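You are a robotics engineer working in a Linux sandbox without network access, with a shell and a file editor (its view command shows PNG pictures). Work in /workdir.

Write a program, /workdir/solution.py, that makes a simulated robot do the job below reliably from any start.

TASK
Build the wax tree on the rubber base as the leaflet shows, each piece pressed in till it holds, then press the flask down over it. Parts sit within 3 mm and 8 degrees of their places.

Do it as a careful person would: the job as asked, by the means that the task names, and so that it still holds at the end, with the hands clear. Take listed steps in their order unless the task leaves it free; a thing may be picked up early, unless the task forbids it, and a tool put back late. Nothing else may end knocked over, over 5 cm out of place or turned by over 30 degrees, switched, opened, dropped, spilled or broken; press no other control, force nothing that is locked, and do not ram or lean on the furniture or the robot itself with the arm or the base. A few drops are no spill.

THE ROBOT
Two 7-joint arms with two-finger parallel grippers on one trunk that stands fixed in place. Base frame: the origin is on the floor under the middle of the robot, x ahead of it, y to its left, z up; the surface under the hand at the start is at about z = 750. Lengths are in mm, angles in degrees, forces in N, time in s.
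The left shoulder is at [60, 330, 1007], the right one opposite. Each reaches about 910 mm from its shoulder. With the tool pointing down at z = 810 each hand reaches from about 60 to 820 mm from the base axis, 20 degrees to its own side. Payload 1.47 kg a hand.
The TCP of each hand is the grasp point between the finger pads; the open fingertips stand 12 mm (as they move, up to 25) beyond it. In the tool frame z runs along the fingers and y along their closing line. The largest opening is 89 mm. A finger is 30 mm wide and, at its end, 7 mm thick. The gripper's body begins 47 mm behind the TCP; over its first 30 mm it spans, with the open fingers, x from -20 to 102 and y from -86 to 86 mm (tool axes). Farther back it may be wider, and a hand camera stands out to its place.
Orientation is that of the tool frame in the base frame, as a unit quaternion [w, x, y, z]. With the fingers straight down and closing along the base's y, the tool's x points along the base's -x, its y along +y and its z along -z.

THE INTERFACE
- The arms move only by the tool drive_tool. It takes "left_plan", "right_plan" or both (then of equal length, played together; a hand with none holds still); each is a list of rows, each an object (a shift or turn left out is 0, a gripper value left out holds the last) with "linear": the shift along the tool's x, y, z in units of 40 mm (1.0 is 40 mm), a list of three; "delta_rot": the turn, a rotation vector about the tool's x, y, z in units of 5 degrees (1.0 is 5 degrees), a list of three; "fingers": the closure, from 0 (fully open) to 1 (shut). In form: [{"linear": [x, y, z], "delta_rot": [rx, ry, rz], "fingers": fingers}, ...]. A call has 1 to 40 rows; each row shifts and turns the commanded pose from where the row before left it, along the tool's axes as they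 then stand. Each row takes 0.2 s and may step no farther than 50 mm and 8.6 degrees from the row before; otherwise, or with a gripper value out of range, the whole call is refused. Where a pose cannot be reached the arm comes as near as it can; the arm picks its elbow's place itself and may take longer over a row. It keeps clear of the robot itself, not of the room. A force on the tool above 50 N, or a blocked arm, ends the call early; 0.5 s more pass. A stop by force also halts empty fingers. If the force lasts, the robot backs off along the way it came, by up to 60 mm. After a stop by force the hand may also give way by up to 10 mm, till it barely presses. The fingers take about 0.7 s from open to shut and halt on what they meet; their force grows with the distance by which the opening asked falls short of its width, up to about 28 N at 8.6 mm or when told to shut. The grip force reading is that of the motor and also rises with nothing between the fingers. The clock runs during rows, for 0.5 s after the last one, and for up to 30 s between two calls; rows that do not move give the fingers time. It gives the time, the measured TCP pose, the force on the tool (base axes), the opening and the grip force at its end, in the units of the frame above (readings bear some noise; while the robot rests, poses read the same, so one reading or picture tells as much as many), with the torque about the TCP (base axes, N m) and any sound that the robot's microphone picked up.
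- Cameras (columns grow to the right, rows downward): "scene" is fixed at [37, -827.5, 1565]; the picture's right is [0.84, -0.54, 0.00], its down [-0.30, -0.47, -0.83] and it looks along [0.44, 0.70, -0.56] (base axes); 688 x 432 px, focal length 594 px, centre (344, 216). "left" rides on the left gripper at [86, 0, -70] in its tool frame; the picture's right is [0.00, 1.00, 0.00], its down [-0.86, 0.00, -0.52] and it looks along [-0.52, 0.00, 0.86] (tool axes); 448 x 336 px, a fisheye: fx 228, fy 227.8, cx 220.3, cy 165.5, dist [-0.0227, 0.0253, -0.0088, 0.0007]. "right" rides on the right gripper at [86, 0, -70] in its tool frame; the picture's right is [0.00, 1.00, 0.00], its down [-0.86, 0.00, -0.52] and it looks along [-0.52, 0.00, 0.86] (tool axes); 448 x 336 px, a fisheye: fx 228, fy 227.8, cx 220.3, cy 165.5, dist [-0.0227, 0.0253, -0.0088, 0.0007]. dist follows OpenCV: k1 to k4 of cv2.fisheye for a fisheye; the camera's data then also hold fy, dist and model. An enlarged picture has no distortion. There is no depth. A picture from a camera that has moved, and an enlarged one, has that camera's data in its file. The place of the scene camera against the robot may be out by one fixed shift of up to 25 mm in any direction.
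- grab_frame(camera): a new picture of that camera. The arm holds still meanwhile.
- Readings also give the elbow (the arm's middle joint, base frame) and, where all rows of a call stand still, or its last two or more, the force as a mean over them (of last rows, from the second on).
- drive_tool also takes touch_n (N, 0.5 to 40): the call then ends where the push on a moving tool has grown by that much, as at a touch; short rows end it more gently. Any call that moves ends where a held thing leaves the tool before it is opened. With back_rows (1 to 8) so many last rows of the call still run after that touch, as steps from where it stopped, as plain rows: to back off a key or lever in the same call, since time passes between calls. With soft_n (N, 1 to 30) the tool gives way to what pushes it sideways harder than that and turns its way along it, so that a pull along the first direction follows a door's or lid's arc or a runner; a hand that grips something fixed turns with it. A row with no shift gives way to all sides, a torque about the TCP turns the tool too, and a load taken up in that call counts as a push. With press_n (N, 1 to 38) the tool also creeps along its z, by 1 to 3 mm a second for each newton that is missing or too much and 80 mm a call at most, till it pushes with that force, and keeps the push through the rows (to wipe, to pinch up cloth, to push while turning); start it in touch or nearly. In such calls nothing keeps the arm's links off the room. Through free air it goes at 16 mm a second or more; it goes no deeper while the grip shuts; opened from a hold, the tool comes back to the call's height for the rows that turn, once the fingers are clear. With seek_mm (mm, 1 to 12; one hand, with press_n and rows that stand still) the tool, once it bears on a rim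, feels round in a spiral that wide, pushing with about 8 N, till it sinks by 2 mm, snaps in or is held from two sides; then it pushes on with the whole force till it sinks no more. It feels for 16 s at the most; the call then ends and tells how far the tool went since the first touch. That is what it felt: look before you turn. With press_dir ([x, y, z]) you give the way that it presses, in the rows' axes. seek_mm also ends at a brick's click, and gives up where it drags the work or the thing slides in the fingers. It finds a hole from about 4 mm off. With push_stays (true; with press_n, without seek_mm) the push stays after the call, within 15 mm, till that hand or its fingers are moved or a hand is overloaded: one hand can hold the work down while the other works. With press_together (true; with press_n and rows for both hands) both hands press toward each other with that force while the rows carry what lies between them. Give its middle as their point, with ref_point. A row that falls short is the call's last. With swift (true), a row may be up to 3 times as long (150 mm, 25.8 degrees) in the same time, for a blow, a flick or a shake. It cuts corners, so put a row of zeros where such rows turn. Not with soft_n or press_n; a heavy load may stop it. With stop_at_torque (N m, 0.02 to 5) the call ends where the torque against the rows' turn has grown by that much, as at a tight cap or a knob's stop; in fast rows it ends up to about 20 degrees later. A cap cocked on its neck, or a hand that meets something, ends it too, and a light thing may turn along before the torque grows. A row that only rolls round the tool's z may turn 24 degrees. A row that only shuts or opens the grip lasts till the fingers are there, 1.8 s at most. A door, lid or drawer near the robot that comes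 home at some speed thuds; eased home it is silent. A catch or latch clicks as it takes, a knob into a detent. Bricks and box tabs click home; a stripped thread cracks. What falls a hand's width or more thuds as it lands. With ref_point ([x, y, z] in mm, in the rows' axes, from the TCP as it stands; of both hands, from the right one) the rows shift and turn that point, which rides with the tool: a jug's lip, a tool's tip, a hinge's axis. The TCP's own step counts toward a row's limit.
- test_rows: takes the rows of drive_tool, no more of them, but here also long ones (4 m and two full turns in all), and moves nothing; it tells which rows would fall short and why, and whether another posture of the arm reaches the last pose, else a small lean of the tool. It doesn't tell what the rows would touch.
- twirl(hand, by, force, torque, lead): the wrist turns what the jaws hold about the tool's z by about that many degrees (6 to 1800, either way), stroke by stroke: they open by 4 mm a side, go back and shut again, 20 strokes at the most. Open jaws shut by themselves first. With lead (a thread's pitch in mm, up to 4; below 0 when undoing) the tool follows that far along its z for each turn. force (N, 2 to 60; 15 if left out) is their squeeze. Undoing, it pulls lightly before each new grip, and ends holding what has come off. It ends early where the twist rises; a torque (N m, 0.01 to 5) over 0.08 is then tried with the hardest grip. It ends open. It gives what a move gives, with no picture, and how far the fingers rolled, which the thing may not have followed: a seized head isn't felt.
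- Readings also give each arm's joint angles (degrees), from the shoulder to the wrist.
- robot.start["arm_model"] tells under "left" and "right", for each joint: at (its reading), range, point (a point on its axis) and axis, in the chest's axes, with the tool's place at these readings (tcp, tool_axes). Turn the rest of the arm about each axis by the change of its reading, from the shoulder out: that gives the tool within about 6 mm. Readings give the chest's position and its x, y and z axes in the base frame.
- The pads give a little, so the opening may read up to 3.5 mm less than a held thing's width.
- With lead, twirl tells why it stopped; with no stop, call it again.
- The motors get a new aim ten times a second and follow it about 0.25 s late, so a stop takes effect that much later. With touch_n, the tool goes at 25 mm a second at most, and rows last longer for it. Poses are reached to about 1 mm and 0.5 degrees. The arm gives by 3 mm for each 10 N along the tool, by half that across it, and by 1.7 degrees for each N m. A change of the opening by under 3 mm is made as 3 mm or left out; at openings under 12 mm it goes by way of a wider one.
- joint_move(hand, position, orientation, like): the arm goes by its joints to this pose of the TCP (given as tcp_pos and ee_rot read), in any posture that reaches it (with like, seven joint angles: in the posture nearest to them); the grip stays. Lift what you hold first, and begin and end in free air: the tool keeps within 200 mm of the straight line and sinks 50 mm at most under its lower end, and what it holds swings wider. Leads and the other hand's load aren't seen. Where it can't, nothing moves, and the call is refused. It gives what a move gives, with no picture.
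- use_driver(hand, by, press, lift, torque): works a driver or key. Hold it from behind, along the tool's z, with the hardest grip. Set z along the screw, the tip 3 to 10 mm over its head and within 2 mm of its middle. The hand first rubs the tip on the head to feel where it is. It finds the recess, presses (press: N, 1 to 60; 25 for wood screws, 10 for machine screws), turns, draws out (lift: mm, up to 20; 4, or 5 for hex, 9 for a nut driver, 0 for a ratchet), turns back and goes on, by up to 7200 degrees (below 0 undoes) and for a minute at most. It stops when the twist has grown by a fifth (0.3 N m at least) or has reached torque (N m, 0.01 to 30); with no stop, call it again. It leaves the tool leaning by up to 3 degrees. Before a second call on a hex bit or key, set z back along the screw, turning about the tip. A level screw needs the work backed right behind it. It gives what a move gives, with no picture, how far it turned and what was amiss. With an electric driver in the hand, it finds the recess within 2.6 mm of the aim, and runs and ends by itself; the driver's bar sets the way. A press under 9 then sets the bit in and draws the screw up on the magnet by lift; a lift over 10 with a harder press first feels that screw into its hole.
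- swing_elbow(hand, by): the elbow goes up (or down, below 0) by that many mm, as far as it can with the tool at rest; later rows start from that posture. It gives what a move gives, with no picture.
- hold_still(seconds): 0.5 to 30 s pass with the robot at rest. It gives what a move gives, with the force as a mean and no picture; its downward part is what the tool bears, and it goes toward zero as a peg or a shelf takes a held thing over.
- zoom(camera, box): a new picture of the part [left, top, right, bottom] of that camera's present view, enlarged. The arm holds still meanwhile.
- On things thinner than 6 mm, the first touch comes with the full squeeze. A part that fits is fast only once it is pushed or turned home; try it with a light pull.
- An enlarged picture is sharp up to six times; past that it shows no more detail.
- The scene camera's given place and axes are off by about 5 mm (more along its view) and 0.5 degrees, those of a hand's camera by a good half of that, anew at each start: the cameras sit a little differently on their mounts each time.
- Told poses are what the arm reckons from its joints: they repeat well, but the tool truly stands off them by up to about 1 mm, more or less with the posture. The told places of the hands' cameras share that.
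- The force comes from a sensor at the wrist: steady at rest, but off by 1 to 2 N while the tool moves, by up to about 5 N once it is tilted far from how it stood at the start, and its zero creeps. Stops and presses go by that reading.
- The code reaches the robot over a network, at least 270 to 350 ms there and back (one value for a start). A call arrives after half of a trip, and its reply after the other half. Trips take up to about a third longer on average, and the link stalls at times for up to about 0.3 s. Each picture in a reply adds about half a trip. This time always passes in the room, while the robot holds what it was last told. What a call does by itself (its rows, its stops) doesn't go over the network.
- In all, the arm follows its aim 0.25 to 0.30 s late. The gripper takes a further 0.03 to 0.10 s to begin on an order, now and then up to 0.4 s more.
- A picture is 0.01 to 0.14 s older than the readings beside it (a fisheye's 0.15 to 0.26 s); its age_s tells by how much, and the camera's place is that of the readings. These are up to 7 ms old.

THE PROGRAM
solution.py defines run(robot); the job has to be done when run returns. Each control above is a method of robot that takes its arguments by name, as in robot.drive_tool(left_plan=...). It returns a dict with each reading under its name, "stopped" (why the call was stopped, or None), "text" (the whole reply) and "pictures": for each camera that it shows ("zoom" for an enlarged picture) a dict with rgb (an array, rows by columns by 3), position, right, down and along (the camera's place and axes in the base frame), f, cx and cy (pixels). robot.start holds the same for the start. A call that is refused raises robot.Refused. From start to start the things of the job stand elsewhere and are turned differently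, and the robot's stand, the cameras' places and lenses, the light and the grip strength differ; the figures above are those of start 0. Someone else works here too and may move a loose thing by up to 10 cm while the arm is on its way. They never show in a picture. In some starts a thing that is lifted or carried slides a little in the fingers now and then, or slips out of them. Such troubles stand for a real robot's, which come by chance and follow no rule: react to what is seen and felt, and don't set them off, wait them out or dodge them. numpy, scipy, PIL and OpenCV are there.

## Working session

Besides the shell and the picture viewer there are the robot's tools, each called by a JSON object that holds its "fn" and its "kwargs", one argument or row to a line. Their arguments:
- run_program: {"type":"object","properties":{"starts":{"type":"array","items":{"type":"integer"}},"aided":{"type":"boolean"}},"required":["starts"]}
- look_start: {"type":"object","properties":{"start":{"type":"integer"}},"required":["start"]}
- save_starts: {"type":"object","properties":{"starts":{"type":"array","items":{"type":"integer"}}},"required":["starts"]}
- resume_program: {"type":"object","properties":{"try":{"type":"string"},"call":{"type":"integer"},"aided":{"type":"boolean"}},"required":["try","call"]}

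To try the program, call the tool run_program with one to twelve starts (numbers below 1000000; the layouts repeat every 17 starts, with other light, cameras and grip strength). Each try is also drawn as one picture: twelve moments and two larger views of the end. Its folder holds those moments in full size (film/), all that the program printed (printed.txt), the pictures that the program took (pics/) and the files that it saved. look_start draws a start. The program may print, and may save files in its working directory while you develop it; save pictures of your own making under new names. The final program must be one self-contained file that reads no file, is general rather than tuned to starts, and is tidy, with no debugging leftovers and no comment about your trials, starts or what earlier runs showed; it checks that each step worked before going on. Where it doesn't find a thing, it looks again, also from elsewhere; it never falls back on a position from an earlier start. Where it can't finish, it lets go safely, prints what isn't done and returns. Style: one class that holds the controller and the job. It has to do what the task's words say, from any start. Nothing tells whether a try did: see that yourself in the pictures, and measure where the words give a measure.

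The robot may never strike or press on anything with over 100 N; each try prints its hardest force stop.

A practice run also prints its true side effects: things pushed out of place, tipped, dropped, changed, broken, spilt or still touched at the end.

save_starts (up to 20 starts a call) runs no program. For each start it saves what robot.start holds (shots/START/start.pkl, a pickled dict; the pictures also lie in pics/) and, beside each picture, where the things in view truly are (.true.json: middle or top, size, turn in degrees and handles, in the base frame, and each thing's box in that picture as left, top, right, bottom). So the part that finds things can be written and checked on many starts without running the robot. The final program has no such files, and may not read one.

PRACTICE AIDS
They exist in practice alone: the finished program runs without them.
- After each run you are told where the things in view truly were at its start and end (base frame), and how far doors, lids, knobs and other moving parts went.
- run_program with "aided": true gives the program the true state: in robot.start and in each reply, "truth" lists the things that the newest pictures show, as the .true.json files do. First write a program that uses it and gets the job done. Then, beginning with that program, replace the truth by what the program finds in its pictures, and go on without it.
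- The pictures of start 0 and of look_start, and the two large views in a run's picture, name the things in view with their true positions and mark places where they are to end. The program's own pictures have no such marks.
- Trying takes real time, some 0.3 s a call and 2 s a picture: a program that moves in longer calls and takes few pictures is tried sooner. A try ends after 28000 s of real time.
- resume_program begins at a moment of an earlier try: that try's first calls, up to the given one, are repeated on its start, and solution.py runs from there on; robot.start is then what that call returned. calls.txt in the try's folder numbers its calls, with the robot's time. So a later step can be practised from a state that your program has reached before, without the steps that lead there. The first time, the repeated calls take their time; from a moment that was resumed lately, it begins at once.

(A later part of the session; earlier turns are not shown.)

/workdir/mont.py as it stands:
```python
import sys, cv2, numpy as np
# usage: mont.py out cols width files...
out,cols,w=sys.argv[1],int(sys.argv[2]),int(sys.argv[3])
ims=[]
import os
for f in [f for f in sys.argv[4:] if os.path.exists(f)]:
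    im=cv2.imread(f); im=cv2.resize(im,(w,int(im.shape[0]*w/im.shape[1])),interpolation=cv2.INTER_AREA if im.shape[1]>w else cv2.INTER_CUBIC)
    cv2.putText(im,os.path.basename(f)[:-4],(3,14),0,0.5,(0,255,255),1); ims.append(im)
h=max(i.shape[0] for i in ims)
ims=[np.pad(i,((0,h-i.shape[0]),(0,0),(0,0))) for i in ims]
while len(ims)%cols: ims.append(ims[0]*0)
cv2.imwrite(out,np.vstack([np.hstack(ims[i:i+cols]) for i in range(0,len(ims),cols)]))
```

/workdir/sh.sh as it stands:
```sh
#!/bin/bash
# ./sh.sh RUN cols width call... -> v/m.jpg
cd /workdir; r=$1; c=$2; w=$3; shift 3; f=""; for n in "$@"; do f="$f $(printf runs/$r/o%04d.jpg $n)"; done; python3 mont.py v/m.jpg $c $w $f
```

```bash
cd /workdir; awk -F'[][ ]' '$2>=0 && $2<=320' runs/055_start63/log.txt | cut -c1-190 | head -170
```

```text
[106 230] survey None missing 1 wall 538 front 660 (386s)
[106 230] === part 0 base
[110 267] locate  base [622.4  94.5 762. ] tilt 0 s0.43 m0.43 (8s)
[110 267] === part 1 stem
[115 274] locate  stem [488.8 378.6 756.3] tilt 90 s0.81 m1.00 (8s)
[115 274] route  stem seat 1 grasps left z[-0.2 -0.8 -0.5] take[ 25  43 -40  98  26  82 -13] put[  -2   50    6   83   53   73 -131] (1s)
[122 292]   fit sight_thing | m0.94 n116 s106 5.6 -8.4 6.3 0.2 1.0 -0.3
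[124 296]   fit sight_thing | m0.47 n102 s21 -0.0 0.1 0.5 -0.2 0.6 1.0
[124 296]  pick !! False l [501.8 370.9 792. ] o19.7 F[-1.1  1.2  0.6] (9s)
[124 296] move !! False l [501.8 370.9 792. ] o19.7 F[-1.1  1.2  0.6] (9s)
[124 296] recover None l [501.8 370.9 792. ] o19.7 F[-1.1  1.2  0.6] (0s)
[124 296] === part 1 stem
[129 306] locate  stem [496.1 366.6 756.3] tilt 89 s0.92 m0.97 (4s)
[129 306] route  stem seat 1 grasps left z[ 0.6  0.6 -0.6] take[-6 38  0 94  4 81  4] put[ 89  64 -60 104  -3  35  97] (1s)
[135 321]   fit sight_thing | m1.00 n107 s107 1.0 3.8 7.2 -0.4 1.1 0.8
[137 324]   fit sight_thing | m0.07 n96 s-38 0.0 -0.1 0.1 0.0 -0.1 -0.2
[137 324]  pick !! False l [513.  375.6 791.8] o19.9 F[-1.2  1.2  0.7] (7s)
[137 324] move !! False l [513.  375.6 791.8] o19.9 F[-1.2  1.2  0.7] (7s)
[137 324] recover None l [513.  375.6 791.8] o19.9 F[-1.2  1.2  0.7] (0s)
[166 372] survey None missing 0 wall 538 front 660 (74s)
[166 372] === part 1 stem
[170 407] locate  stem [485.4 373.7 756.3] tilt 90 s0.83 m1.00 (13s)
[170 407] route  stem table None rough_grasps left z[-0. -0. -1.] take[ -5  13   0 137   0  29   4] put[ 20  20   0 125   0  33  31] (3s)
[176 424]   fit sight_thing | m1.00 n169 s169 7.3 -5.1 8.6 -0.5 0.1 3.1
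[178 427]   fit sight_thing | m0.56 n144 s48 0.3 0.0 0.4 -0.3 0.7 -0.0
[180 432]    touch row 5 
[180 432]   lower True l [490.9 368.8 775.3] o24.7 F[-0.4  0.1  1.2] (0s)
[181 433]  pick True l [490.9 368.8 775.4] o12.7 F[-0.5  0.   1. ] (7s)
[183 436]   fit examine | m0.76 n117 s75 -0.3 0.0 -1.3 0.0 -6.1 -0.7
[183 436]   GRIP True m0.76 [-0.2  0.3 -3.8  0.  -6.1 -0.7]
[183 436]  lift True l [490.3 369.  800.2] o12.7 F[-0.5  0.2  0.4] (1s)
[188 448]   fit examine | m0.76 n116 s74 -0.3 -0.0 -0.7 0.1 -0.1 -0.1
[190 454]    touch row 11
[190 454]   lower True l [510.2 160.4 777.1] o12.7 F[-0.3  0.2  1.2] tip[-134.    61.9    9.9] (1s)
[192 457]  set_down True l [506.5 159.6 806.5] o16.3 F[-0.1  0.2  0.6] (8s)
[192 457] move True l [506.5 159.6 806.5] o16.3 F[-0.1  0.2  0.6] (17s)
[192 457] === part 1 stem
[197 465] locate  stem [510.  160.1 756.3] tilt 89 s0.93 m0.99 (4s)
[197 465] route  stem seat 1 grasps left z[ 0.4  0.7 -0.5] take[13 41  0 89 12 78 18] put[ 73  60 -44  85 -20  60 115] (2s)
[203 479]   fit sight_thing | m0.66 n119 s58 1.0 0.6 4.0 -0.4 3.8 0.9
[205 483]   fit sight_thing | m0.57 n105 s38 -0.0 0.1 1.6 -0.1 0.7 0.3
[207 488]    touch row 8 
[207 488]   lower True l [518.3 162.2 779.2] o19.7 F[-0.9  1.2  1.7] (1s)
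[208 490]  pick True l [518.3 162.  779.1] o12.7 F[-0.8  0.9  0.9] (8s)
[210 492]   fit examine | m0.53 n75 s22 -2.0 0.1 -1.9 0.1 -1.6 0.2
[210 492]   GRIP True m0.53 [-2.4 -0.  -2.5  0.1 -1.6  0.2]
[210 492]  lift True l [518.  162.8 803.9] o12.7 F[-0.6  0.8  0.8] (2s)
[216 506]   watch None parked eye [-295.5 -654.2  317.7] (0s)
[217 506]   fit sight_up | m0.12 n147 s-46 -1.2 -0.2 -0.0 0.0 0.0 -0.1 | m0.48 n48 s10 0.5 0.0 0.3 0.0 -0.1 -0.3
[217 506]  insert !! False l [607.4  80.1 824.9] o12.7 F[ 0.6  0.5 -0.1] (8s)
[219 510]   fit examine | m0.51 n72 s20 0.2 0.0 0.2 0.2 0.4 -0.1
[219 510]  lift True l [607.2  79.7 850.3] o12.7 F[ 0.8  0.8 -0.2] (2s)
[228 525]  search_tree True  (9s)
[236 546]   watch None parked eye [-296.1 -649.2  319.6] (2s)
[237 546]   fit sight_up | m0.87 n141 s112 -3.5 -5.0 0.0 -0.0 0.0 -0.0 | m0.53 n45 s14 0.4 0.0 0.2 -0.0 -0.4 -0.3
[239 549]   fit sight_up | m0.86 n195 s153 0.0 -0.1 0.2 -0.0 0.0 -0.0 | m0.51 n63 s16 0.2 0.1 -0.0 0.1 -0.6 -0.3
[241 552]   fit sight_up | m0.90 n182 s155 -0.2 -0.1 0.2 -0.0 0.0 0.1 | m0.51 n68 s18 0.1 0.1 -0.1 0.3 -0.6 0.4
[243 554]   fit sight_up | m0.91 n180 s156 0.1 0.1 0.2 -0.0 0.0 0.1 | m0.50 n70 s18 0.1 0.0 -0.0 0.2 -0.7 -0.1
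[245 556]   fit sight_up | m0.89 n177 s147 -0.1 0.2 0.2 -0.0 0.0 0.0 | m0.53 n66 s20 0.1 0.0 -0.0 0.2 -0.6 -0.1
[247 563]   lower False l [604.6  69.8 796.1] o12.7 F[ 1.2  1.1 -0.8] tip[ 0.4 -0.3 15.7] (2s)
[248 563]   fit sight_up | m0.84 n123 s93 0.3 0.2 0.1 -0.0 0.0 0.1 | m0.66 n62 s30 -0.3 0.1 -0.9 0.2 -5.0 -0.5
[248 563]   GRIP True m0.66 [-1.   0.2 -2.8  0.  -4.4 -0.4]
[248 563]   sits !! False l [604.6  69.8 796.2] o12.7 F[ 1.2  1.1 -0.8] tip[-1.9 -2.7 16.1] (0s)
[248 563]  insert !! False l [604.6  69.8 796.2] o12.7 F[ 1.2  1.1 -0.8] (19s)
[250 566]   fit examine | m0.49 n75 s18 0.7 -0.0 0.7 0.1 4.7 0.2
[250 566]   GRIP True m0.49 [ 1.3 -0.1  2.8  0.1  4.7  0.2]
[250 566]  lift True l [605.   69.8 820.8] o12.7 F[ 1.   1.3 -0.7] (2s)
[254 577]   watch None parked eye [-292.8 -644.4  319.5] (2s)
[255 577]   fit sight_up | m0.85 n146 s113 0.9 -1.1 0.1 -0.0 0.0 0.0 | m0.58 n45 s16 0.2 0.0 0.0 0.1 -0.2 -0.1
[257 580]   fit sight_up | m0.82 n198 s144 0.4 -0.1 0.2 -0.0 0.0 0.0 | m0.53 n62 s18 0.0 -0.0 -0.1 0.0 -0.3 0.0
[259 583]   fit sight_up | m0.88 n181 s148 -0.1 0.1 0.2 -0.0 0.0 0.1 | m0.51 n68 s18 -0.0 0.0 -0.2 0.1 -0.6 0.1
[261 589]   lower False l [609.2  66.4 796.2] o12.7 F[ 1.   1.  -0.7] tip[-0.8  0.2 16.1] (1s)
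[262 589]   fit sight_up | m0.87 n127 s103 -0.3 0.2 0.2 -0.0 0.0 0.0 | m0.67 n64 s32 -0.3 -0.0 -0.9 -0.0 -4.1 0.5
[262 589]   GRIP True m0.67 [-0.8 -0.2 -2.2 -0.1 -3.5  0.3]
[262 589]   sits True l [609.3  66.3 796.3] o12.7 F[ 1.   1.  -0.7] tip[-1.8 -2.  16.4] (0s)
[262 589]  insert True l [609.3  66.3 796.3] o12.7 F[ 1.   1.  -0.7] (14s)
[265 593]  fit sight_thing | m0.61 n237 s99 0.5 -0.6 0.2 0.0 0.0 0.1 | m0.56 n62 s22 -0.7 -0.4 -0.0 0.5 -1.8 -0.2
[265 593] move True l [596.1  42.7 809.1] o16.8 F[ 1.2  1.3 -0.3] (69s)
[265 593] === part 1 stem
[265 593]  still_seated True  (0s)
[265 593] locate  stem [620.8  83.3 778.9] tilt 0 s0.00 m0.56 (0s)
[265 593] route  stem home 1 grasps left z[-0.  0. -1.] take[ 23  37   0  90   0  51 -95] put[ 23  37   0  90   0  51 -95] (2s)
[272 612]   fit sight_thing | m0.41 n301 s32 3.6 7.5 0.1 0.0 0.0 -0.2 | m0.10 n68 s-24 0.3 0.4 0.0 -0.7 0.0 -0.0
[272 612]  pick !! False l [620.5  83.6 851.4] o22.8 F[-0.3  0.6  0.3] (5s)
[272 612] move !! False l [620.5  83.6 851.4] o22.8 F[-0.3  0.6  0.3] (5s)
[272 612] recover None l [620.5  83.6 851.4] o22.8 F[-0.3  0.6  0.3] (0s)
[272 612] === part 1 stem
[278 620]   search_tree True  (4s)
[282 628]   fit sight_thing | m0.28 n355 s-28 -1.8 1.5 -0.1 0.0 -0.0 0.2 | m0.23 n61 s-10 -3.8 0.0 -0.0 -0.3 -3.3 0.4
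[288 638]   fit sight_thing | m0.91 n336 s291 0.1 -3.9 -0.2 -0.0 -0.0 0.3 | m0.31 n62 s-2 -2.0 -2.9 -0.1 3.3 -2.1 -0.1
[288 638]  still_seated !! False  (11s)
[288 638] locate None  (11s)
[316 681] survey None missing 0 wall 538 front 657 (115s)
[316 681] === part 1 stem
[320 715] locate None  (31s)
```

```bash
cd /workdir; cat src/e4_handle.py src/e5_job.py
```

```text
    # ------------------------------------------------------------ watching the work

    def held_body(self, hand, doubt, slip=np.eye(4)):
        """The hand's load, after a slip between the pads, as a body that may have slid or swung by so much more."""
        load = hand.load
        play = np.array(PLAY['faces' if load.by_faces else 'wall' if load.kind == 'flask' else 'round'])
        return body([(sunk(load.shape, load.sunk), shift(-load.spot) @ load.sure_grip)], hand.pose @ shift(load.spot) @ slip,
                    doubt * play, hand.pose[:3, :3])

    def holds(self, hand):
        return hand.load is not None and hand.opening > hand.load.width / 2

    def foot(self, hand):
        """Where the load's lower end is, as seen from the base."""
        return (inverse(self.tree.pose) @ hand.pose @ hand.load.grip)[:3, 3]

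    def note_grip(self, hand, held, views):
        """Notes the load's fitted pose, after a wider search if it fits badly; tells whether the load was found.

        One view tells distance poorly, so later fits start from what two views or a clear slide have shown.
        To the hand's own camera a ring that is held by its faces shows too little of itself, the flask's lower
        edge blends with the base's rim close by, and a ring that has swung by a quarter turn looks nearly as before.
        """
        load, slips = hand.load, []
        unclear = np.linalg.norm(self.foot(hand)) < 100 if load.kind == 'flask' else load.by_faces and len(views) == 1
        if unclear or not self.holds(hand):
            return self.holds(hand)
        if held.match < 0.5 and len(views) > 1:
            slips += [shift((x, 0, z)) for x in (-7, 0, 7) for z in (-16, -8, 0, 8)]
        if held.match < 0.93 and load.kind in RINGS and not (load.by_faces or load.sunk):
            slips += [turn(Y, swing) for swing in (-90, 90, 180)]
        least = max(held.support, 0) + held.count * (0.15 if load.by_faces else 0.08)
        for guess in (self.held_body(hand, np.array([4, 1.5, 4, 1.5, 4, 1.5]), slip) for slip in slips):
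            fit([guess, body(self.tree.parts, self.tree.pose, 0)], views, narrowing(8))
            if guess.support > least:
                held, least = guess, guess.support
        if held.support <= 0 or held.match < 0.3:
            return False
        load.grip = inverse(hand.pose) @ held.pose @ held.parts[0][1]
        if len(views) > 1 or np.abs(difference(load.sure_grip, load.grip) / [2, 2, 2, 3, 3, 3]).max() > 1:
            load.sure_grip = load.grip
        return True

    def examine(self, hand):
        """Finds how the load sits between the fingers, as far as that shows; tells whether it is still there."""
        load = hand.load
        if self.holds(hand) and not load.by_faces:
            view = self.look(hand, apply(hand.pose @ load.grip, load.shape.middle), 3 * load.shape.middle[2] + 10)
            held = self.held_body(hand, 1)
            fit([held], [view], narrowing(4))
            self.note_grip(hand, held, [view])
        return self.holds(hand)

    def fit_tree(self, views, doubt, others=()):
        """Fits the tree, which may have slid by so much, along with other bodies; tells whether it is there."""
        tree = self.tree
        before = tree.pose
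        tree.pose, tree.doubt = upright(before, [*before[:2, 3], TABLE]), np.array([doubt, doubt, 0.3, 0.1, 0.1, doubt])
        seated = [thing for thing in self.things if thing.seat]
        for thing in seated:
            thing.doubt = np.array([doubt, doubt, 0.5, 3, 3, 8])
        fit([tree, *seated, *others], views, narrowing(3 * doubt))
        for thing in seated:
            thing.pose = upright(thing.pose, apply(tree.pose @ self.seat(thing.seat), LOOSE * Z))
        return tree.match > TREE_MATCH

    def sight_up(self, hand, size, doubt):
        """Fits the load and the tree in this hand's picture and the watching hand's; tells whether both are there."""
        spot, watcher = (hand.pose @ hand.load.grip)[:3, 3], self.other(hand)
        views = [self.look(hand, spot, size)]
        if watcher.station == 'watching':
            views.append(self.look(watcher, spot, size))
            views[1].doubt = 3
            fit([body(self.tree.parts, self.tree.pose, 0)], views[1:], narrowing(8))
        held = self.held_body(hand, 1.5)
        there = self.fit_tree(views, doubt, [held])
        views[-1].doubt = 0
        return there and self.note_grip(hand, held, views)

    def tree_stays(self, hand):
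        """Whether the tree is still in its place, as far as the loaded hand's camera can tell."""
        view = self.look(hand, apply(self.tree.pose, 50 * Z), 200)
        showing = outlines(view, [(shape, self.tree.pose @ pose) for shape, pose in self.tree.parts])
        return sum(len(points) for points, _ in showing) < 150 or self.fit_tree([view], 4, [self.held_body(hand, 0)])

    def search_tree(self, hands):
        """Looks from above for the tree, which may have been moved and turned; tells whether it was found."""
        before = self.tree.pose
        for hand, offset in itertools.product(hands, SURVEY_OFFSETS):
            spot = before[:3, 3] + np.multiply(offset, [1, 1, 0])
            self.park(self.other(hand))
            if not self.overlook(hand, spot):
                continue
            view = self.look(hand, spot, 420)
            screen_off(view, self.leaflet_screens())
            found = upright(before, find_base(view).pose[:3, 3])
            guesses = [body(self.tree.parts, found @ turn(Z, yaw), (3, 3, 0.3, 0.1, 0.1, 6)) for yaw in range(-180, 180, 12)]
            for guess in guesses:
                fit([guess], [view], (5, 3, 2))
            best = max(guesses, key=lambda guess: guess.match - 3e-4 * abs(difference(before, guess.pose)[5]))
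            if best.match > 0.5:
                for thing in self.things:
                    thing.pose = best.pose @ inverse(before) @ thing.pose if thing.seat else thing.pose
                self.tree.pose = best.pose
                return self.fit_tree([self.look(hand, apply(best.pose, 50 * Z), 200)], 2)
        return False

    def sight_thing(self, hand, thing, doubt):
        """Fits a thing afresh in a close picture; tells whether it still is about where it was."""
        before, view = thing.pose, self.look(hand, middle(thing), 3 * thing.shape.middle[2] + 20 + 40 * bool(thing.seat))
        if thing.seat and thing.kind != 'flask':
            return self.fit_tree([view], max(doubt, 1.7)) and thing.match > 0.4
        on_table = thing.kind == 'flask' and not thing.seat
        thing.doubt = doubt * np.array([1.5, 1.5, 0.4, 0.1, 0.1, 1.5] if on_table else [1, 1, 2, 3, 3, 3])
        fit([thing], [view], narrowing(4 * doubt))
        if not thing.seat:
            self.settle(thing, view)
        return thing.match > 0.5 and np.abs(difference(before, thing.pose)).max() < 15

    # ------------------------------------------------------------ handling

    def pick(self, thing, plan):
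        """Shuts the fingers on a thing as planned; tells whether they hold it.

        A thing may lean in its seat, so after a snag there the fingers come wider apart.
        """
        hand, grasp = plan.hand, plan.grasp
        self.park(self.other(hand))
        if not self.cruise(hand, grasp.tool @ shift(-45 * Z), plan.taking):
            return False
        self.set_opening(hand, grasp.opening + 4.5 * bool(thing.seat and self.snags_at(middle(thing)) % 2))
        if not self.come_down(hand, grasp.tool @ shift(-45 * Z)):
            return False
        for back, doubt in ((15, 2), (2 * grasp.rests, 0.7)):
            if not self.sight_thing(hand, thing, doubt):
                return False
            grasp = min(plan.choose(thing), key=lambda other: np.abs(difference(grasp.tool, other.tool)).sum())
            touched = not self.glide(hand, grasp.tool @ shift(-back * Z), step=4, touch_n=TOUCH)
            if apply(inverse(grasp.tool), hand.pose[:3, 3])[2] < -back - (2 if touched else 5):
                self.glide(hand, hand.pose @ shift(-30 * Z), step=8)
                return False
        if grasp.rests:
            self.lower(hand, 6, step=0.5)
        spot = apply(inverse(hand.pose), grasp.spot) * [1, 0, 1]
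        grip = shift(spot - apply(inverse(grasp.tool), grasp.spot)) @ inverse(grasp.tool) @ thing.pose
        self.set_opening(hand, 0)
        hand.load = Record(kind=thing.kind, shape=thing.shape, width=grasp.width, by_faces=thing.kind in RINGS and grasp.width < 15,
                           spot=spot, grip=grip, first_grip=grip, sure_grip=grip, source=thing.pose, sunk=0)
        self.things = [other for other in self.things if other is not thing]
        return self.holds(hand)

    def lift(self, hand):
        """Lifts the load clear and sees how it sits; tells whether it came along."""
        load = hand.load
        load.sunk, foot = 0, self.foot(hand)
        rise = max(25, TREE_HEIGHT - foot[2]) if load.kind == 'flask' and np.hypot(*foot[:2]) < FLASK_RADIUS else 25
        return self.holds(hand) and self.glide(hand, shift(rise * Z) @ hand.pose, step=5) and self.examine(hand)

    def twist(self, hand, goal):
        """Turns a load that stands in its seat to the goal's yaw; tells whether there was room for that."""
        now = hand.pose @ hand.load.grip
        axis, yaw = shift(now[:3, 3]), wrapped(heading(goal[:3, 0]) - heading(now[:3, 0]))
        tools = np.array([axis @ turn(Z, part) @ inverse(axis) @ hand.pose for part in np.linspace(0, yaw, int(abs(yaw) / 6.5) + 2)[1:]])
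        joints, reached = solve_arm(hand.arm, tools, [hand.joints] * len(tools))
        return (reached.all() and ease(hand.arm, joints, self.wall).min() > 0
                and self.room(tools, hand.opening, self.obstacles()).min() > 0 and self.glide(hand, *tools))

    def insert(self, hand, number, goal, joints, tree_seen):
        """Brings the load into a seat, as far as the goal or as it goes without force; tells whether it is in."""
        load, place = hand.load, inverse(self.tree.pose) @ goal
        depth = self.seat(number)[2, 3] + DEPTHS[load.kind] - place[2, 3]

        def over(height):
            return shift((depth + height) * Z) @ self.tree.pose @ place @ inverse(load.grip)

        def fits():
            return (np.linalg.norm(difference(hand.pose, over(0))[3:]) < 12
                    and self.room(over(-6)[None], release_opening(load.width), self.obstacles())[0] > -3)

        size, heights = (170, [155, 100, 45, 6]) if load.kind == 'flask' else (80, [20, 6])
        heights += [HOVER] * 4
        if not (self.cruise(hand, over(heights[0]), joints) and (tree_seen or self.tree_stays(hand))
                and self.come_down(hand, over(heights[0]))):
            return False
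        if load.kind != 'flask':
            self.watch(hand, over(HOVER))
        for above, below in zip(heights, heights[1:]):
            if not (self.sight_up(hand, size + 2 * min(above, 35), 2 if above > 6 else 1) and fits()):
                return False
            miss = difference(hand.pose @ load.grip, over(above) @ load.grip)
            if not self.glide(hand, over(above), over(below), step=5, touch_n=TOUCH):
                return False
            if above == HOVER and np.abs(miss[:2]).max() < 0.5 and abs(miss[2]) < 1.5:
                break
        self.lower(hand, HOVER + depth, force=SEATING)
        load.sunk = (over(0) - hand.pose)[2, 3] * ('tier' not in load.kind)
        return self.snapped or self.sight_up(hand, size + 10, 1.7) and self.sits(hand, number)

    def sits(self, hand, number):
        """Whether the load's lower end is in the seat of that number; the more off its middle it seems, the deeper it has to be."""
        offset = self.foot(hand) - self.seat(number)[:3, 3]
        aside = max(np.hypot(*offset[:2]), 1.5)
        return aside < 3 and -3 < offset[2] < DEPTHS[hand.load.kind] - aside

    def press(self, hand, number):
        """Pushes a part down till it snaps into the seat of that number, unless it gives way.

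        A part snaps only when it is in line with its seat; a cup bends outward under the push, so a ring is leaned along with it.
        """
        kind, place, first = BUILD_ORDER[number], self.seat(number), hand.pose
        on_arm, foot = np.hypot(*place[:2, 3]) > 1, self.tree.pose @ place @ turn(Z, heading(place[:3, 3]))
        rows = rows_through([first, foot @ turn(Y, BEND * on_arm) @ inverse(foot) @ first], 1) + [{}] * 8
        for force in PRESSES[kind] * np.array([1, HARDER]):
            if (self.snapped or hand.pose[2, 3] < first[2, 3] - DEPTHS[kind] - 3
                    or self.drive(hand, rows, press_n=float(force), press_dir=(-hand.pose[2, :3]).tolist())['stopped']):
                break

    def press_flask(self, hand):
        """Presses the flask home with a fingertip on each side of its rim.

        The arm yields outward under the push, so the fingertips stand side by side as seen from its shoulder.
        """
        above = apply(self.tree.pose @ self.seat(-1), (FLASK_LENGTH + DEPTHS['flask'] + fingertip(STRADDLE) + 35) * Z)
        outward = shift(above) @ turn(Z, heading(above - hand.arm.points[0]))
        choices = np.array(list(itertools.product((0, 6, 12, 24), range(0, 360, 15))))
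        tools = np.array([outward @ turn(Y, -lean) @ turn(Z, yaw) @ turn(X, 180) @ shift(35 * Z) for lean, yaw in choices])
        joints, comfort = self.working_postures(hand, tools)
        room = self.room(tools, STRADDLE, self.obstacles())
        best = np.argmax(np.minimum(comfort, room) - 0.1 * np.abs(wrapped(choices, 180)).sum(axis=1))
        if comfort[best] < 0 or not self.travel(hand, shift(20 * Z) @ tools[best], joints[best]):
            return
        self.set_opening(hand, STRADDLE)
        if self.glide(hand, tools[best], step=8) and self.lower(hand, DEPTHS['flask'] + 4):
            self.press(hand, -1)
        any(self.glide(hand, shift(20 * Z) @ tools[best], step=8) for _ in range(2))

    def release(self, hand):
        """Opens the fingers a little and draws them back."""
        self.set_opening(hand, release_opening(hand.load.width))
        hand.load = None
        self.glide(hand, hand.pose @ shift(-30 * Z), step=8)

    def drag(self, thing, plan):
        """Sweeps the fingers along the table, through or against a thing; tells whether they went the whole way."""
        hand = plan.hand
        self.park(self.other(hand))
        if not self.cruise(hand, plan.tool, plan.taking):
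            return False
        self.set_opening(hand, LEAST_OPENING)
        if not self.come_down(hand, shift(25 * Z) @ plan.tool):
            return False
        self.lower(hand, 25 + plan.sinking, step=1)
        dragged = hand.pose[2, 3] < plan.tool[2, 3] + 1.5 and self.glide(hand, shift(plan.way) @ hand.pose, step=5, touch_n=BUMP)
        self.glide(hand, shift(30 * Z) @ hand.pose, step=5)
        thing.pose = shift((hand.pose - plan.tool)[:3, 3] * [1, 1, 0] * (not stands(thing))) @ thing.pose
        return dragged

    def tip_out(self):
        """Lifts the base with the tree, tips out what has fallen into it, and puts it back."""
        plan = self.search_tree(self.hands) and self.plan_tipping()
        if not plan:
            return
        hand, (rim, *way) = plan.hand, plan.way
        over = shift(15 * Z) @ rim
        self.park(self.other(hand))
        if not self.cruise(hand, over @ shift(-60 * Z), plan.taking):
            return
        self.set_opening(hand, RIM_OPENING)
        if self.come_down(hand, over @ shift(-60 * Z)) and self.glide(hand, over, shift(2 * Z) @ rim, rim, step=3, touch_n=TOUCH):
            self.set_opening(hand, 0)
            if hand.opening > EMPTY and self.glide(hand, over, step=3):
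                passed = list(itertools.takewhile(lambda pose: self.glide(hand, pose, step=15), way))
                self.glide(hand, *passed[::-1], over, step=15, touch_n=BUMP)
                self.lower(hand, 20)
            self.set_opening(hand, RIM_OPENING)
        self.glide(hand, shift(15 * Z) @ hand.pose, shift(15 * Z) @ hand.pose @ shift(-60 * Z), step=5)
        self.search_tree(self.hands)

    def set_down(self, hand, goal, joints):
        """Puts the load on the table; tells whether it got there."""
        load = hand.load

        def over(height):
            tool = goal @ inverse(load.grip)
            return shift((TABLE + height - self.extremes(hand, tool)[:, 2].min()) * Z) @ tool

        if not self.travel(hand, over(25), joints):
            return False
        if self.examine(hand) and np.linalg.norm(difference(hand.pose, over(25))[3:]) < 20:
            self.glide(hand, over(25), over(8), step=5, touch_n=TOUCH)
        self.lower(hand, 35)
        self.things.append(thing_at(load.kind, hand.pose @ load.grip, 1))
        self.release(hand)
        return True

    def recover(self, hand):
        """Frees the hand after a move that failed; what it still holds, after a slow lift if the hold is poor, is put on the table."""
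        load = hand.load
        if load and not self.holds(hand):
            self.glide(hand, shift(20 * Z) @ hand.pose, step=2)
        if load and hand.opening > EMPTY:
            self.park(self.other(hand))
            goals = self.free_places(thing_at(load.kind, load.source, 1))
            for grip in (load.grip, load.first_grip):
                way = self.placing(hand, load.kind, inverse(grip)[None], load.width, goals, self.obstacles())
                if way and self.set_down(hand, way.goal @ inverse(grip) @ load.grip, way.putting):
                    return
            if self.set_down(hand, load.source @ inverse(load.first_grip) @ load.grip, None):
                return
            any(self.lower(hand, 75, step=2) for _ in range(6))
        if load:
            self.things.append(thing_at(load.kind, laid(load.kind, hand.pose[:3, 3], 0, 90), 1))
            self.release(hand)

    # ------------------------------------------------------------ the job

    def still_seated(self, thing):
        """Whether a thing is in the seat where it was left; the tree is sought anew if the last look left doubt."""
        if thing.kind != 'flask':
            if min(thing.match, self.tree.match) > TREE_MATCH:
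                return True
            self.search_tree(self.hands)
        for hand in self.hands:
            self.park(self.other(hand))
            if self.overlook(hand, middle(thing), aside=130) and self.sight_thing(hand, thing, 2):
                return True
        return False

    def seen_again(self, thing):
        """A thing of the same kind, freshly seen from close by where the map has this one; None if there is none."""
        kind, spot, known = thing.kind, middle(thing), self.things
        for hand in self.hands[::1 if spot[1] > -80 else -1]:
            self.park(self.other(hand))
            if self.overlook(hand, spot, aside=130 * (kind == 'flask')):
                for size in (420,) if kind == 'flask' else (190, 420):
                    self.refresh(self.look(hand, spot, size), flask=kind == 'flask')
                    seen = [other for other in self.things if other.kind == kind and not any(other is old for old in known)]
                    if seen:
                        return min(seen, key=lambda other: np.linalg.norm(middle(other) - spot))
                break
        return None

    def locate(self, kind):
        """The handiest loose thing of that kind; None, and it is taken off the map, if it isn't where the map has it."""
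        thing = min((thing for thing in self.things if thing.kind == kind),
                    key=lambda thing: (not thing.seat, self.snags_at(middle(thing)), np.linalg.norm(middle(thing)[:2] - WORK_SPOT)))
        found = (thing if self.still_seated(thing) else None) if thing.seat else self.seen_again(thing)
        if not found:
            self.things = [other for other in self.things if other is not thing]
            self.snags.append(middle(thing))
        return found

    def carry(self, hand, plan):
        """Lifts the load and brings it to a goal of the plan; tells whether it got there."""
        places = inverse(self.tree.pose) @ np.array([plan.goal, *plan.goals])
        for attempt in range(4):
            if not self.lift(hand):
                return False
            if self.tree.match <= TREE_MATCH and plan.aim != 'table' and not self.search_tree([self.other(hand), hand]):
                return False
            self.park(self.other(hand))
            load, goals = hand.load, self.tree.pose @ places
            way = self.placing(hand, load.kind, inverse(load.sure_grip)[None], load.width, goals, self.obstacles())
            if not way and np.abs(difference(load.first_grip, load.grip)).max() > 5:
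                return False
            goal, joints = (way.goal, way.putting) if way else (goals[0], plan.putting)
            if plan.aim == 'table':
                return self.set_down(hand, goal, joints)
            if self.insert(hand, plan.seat, goal, joints, tree_seen=attempt > 0):
                return True
        self.lift(hand)
        return False

    def move(self, thing, plan):
        """Carries out one move of a thing; tells whether that went as planned."""
        hand, number = plan.hand, len(self.tree.parts)
        if plan.aim == 'drag':
            return self.drag(thing, plan)
        if not self.pick(thing, plan):
            return False
        sits_well = angle_between(thing.pose[:3, 2], Z) < 3 and not self.snags_at(middle(thing)) % 2
        in_seat = thing.seat == number and (self.snapped or sits_well)
        if not (in_seat and self.twist(hand, plan.goal) or self.snapped or self.carry(hand, plan)):
            return False
        return plan.aim == 'table' or self.leave_in_seat(hand, plan)

    def leave_in_seat(self, hand, plan):
        """Lets go of the load in its seat, pressed home if that is the aim; tells whether it stays as planned."""
        kind, seat = hand.load.kind, self.seat(plan.seat)
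        part = thing_at(kind, upright(hand.pose @ hand.load.grip, apply(self.tree.pose @ seat, LOOSE * Z)), 1)
        part.seat, part.parts = plan.seat, [(sunk(part.shape, DEPTHS[kind] * ('tier' not in kind)), np.eye(4))]
        if plan.aim == 'home' and kind != 'flask':
            self.press(hand, plan.seat)
        self.release(hand)
        if kind == 'flask':
            self.press_flask(hand)
        self.things.append(part)
        there = any(self.sight_thing(hand, part, doubt) for doubt in (1, 4))
        if not (self.snapped and plan.aim == 'home'):
            return there and plan.aim == 'seat'
        self.things.pop()
        yaw = heading(part.pose[:3, 0]) - heading(self.tree.pose[:3, 0])
        self.tree.parts.append((part.parts[0][0], upright(turn(Z, wrapped(yaw, part.shape.period)), seat[:3, 3])))
        return True

    def start_tree(self, base):
        self.things = [thing for thing in self.things if thing is not base]
        self.tree = body([(SHAPES['base'], np.eye(4))], shift([*base.pose[:2, 3], TABLE]), 1)
        self.tree.pose, self.tree.match = self.tree.pose @ turn(Z, self.best_heading()), base.match

    def mapped(self, kind):
        return any(thing.kind == kind for thing in self.things)

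    def add_part(self):
        """Puts the next part in its place; tells whether it is home.  One that is missed again and again may have fallen into the base."""
        left, kind, snags, misses, self.snapped = len(self.wanted()), self.wanted()[0], len(self.snags), 0, False
        for _ in range(ATTEMPTS):
            if len(self.snags) > snags + 1 or not self.mapped(kind):
                snags = len(self.snags)
                self.survey()
            thing = self.mapped(kind) and self.locate(kind)
            misses += not thing
            if thing and kind == 'base':
                self.start_tree(thing)
            elif thing:
                plan = self.route(thing)
                if not (plan and self.move(thing, plan)):
                    self.snags.append(middle(thing))
                    if plan:
                        self.recover(plan.hand)
            elif misses > MISSES:
                break
            elif misses % 3 == 0 and kind not in ('base', 'flask'):
                self.tip_out()
            if len(self.wanted()) < left:
                self.things = [thing for thing in self.things if thing.kind in self.wanted()]
                return True
        return False

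    def build(self):
        """Does the job as far as it can be done, and leaves the hands empty and clear."""
        while self.wanted() and self.add_part():
            pass
        for hand in self.hands:
            self.park(hand)
        if self.wanted():
            print('Not done; still to be put in:', ', '.join(self.wanted()))
        else:
            print('The tree is built and the flask is pressed down over it.')


def run(robot):
    WaxTreeBuilder(robot).build()
```

```bash
cd /workdir; ./sh.sh 055_start63 4 400 122 124 135 137 248 262 265 272 282 288 2>&1 | tail -3; ls runs/055_start63 | head -20; ls runs/055_start63 | wc -l
```

```text
calls.txt
film
film.png
log.txt
log2.txt
o0122.jpg
o0124.jpg
o0135.jpg
o0137.jpg
o0176.jpg
o0178.jpg
o0183.jpg
o0188.jpg
o0203.jpg
o0205.jpg
o0210.jpg
o0217.jpg
o0219.jpg
o0237.jpg
o0239.jpg
123
```

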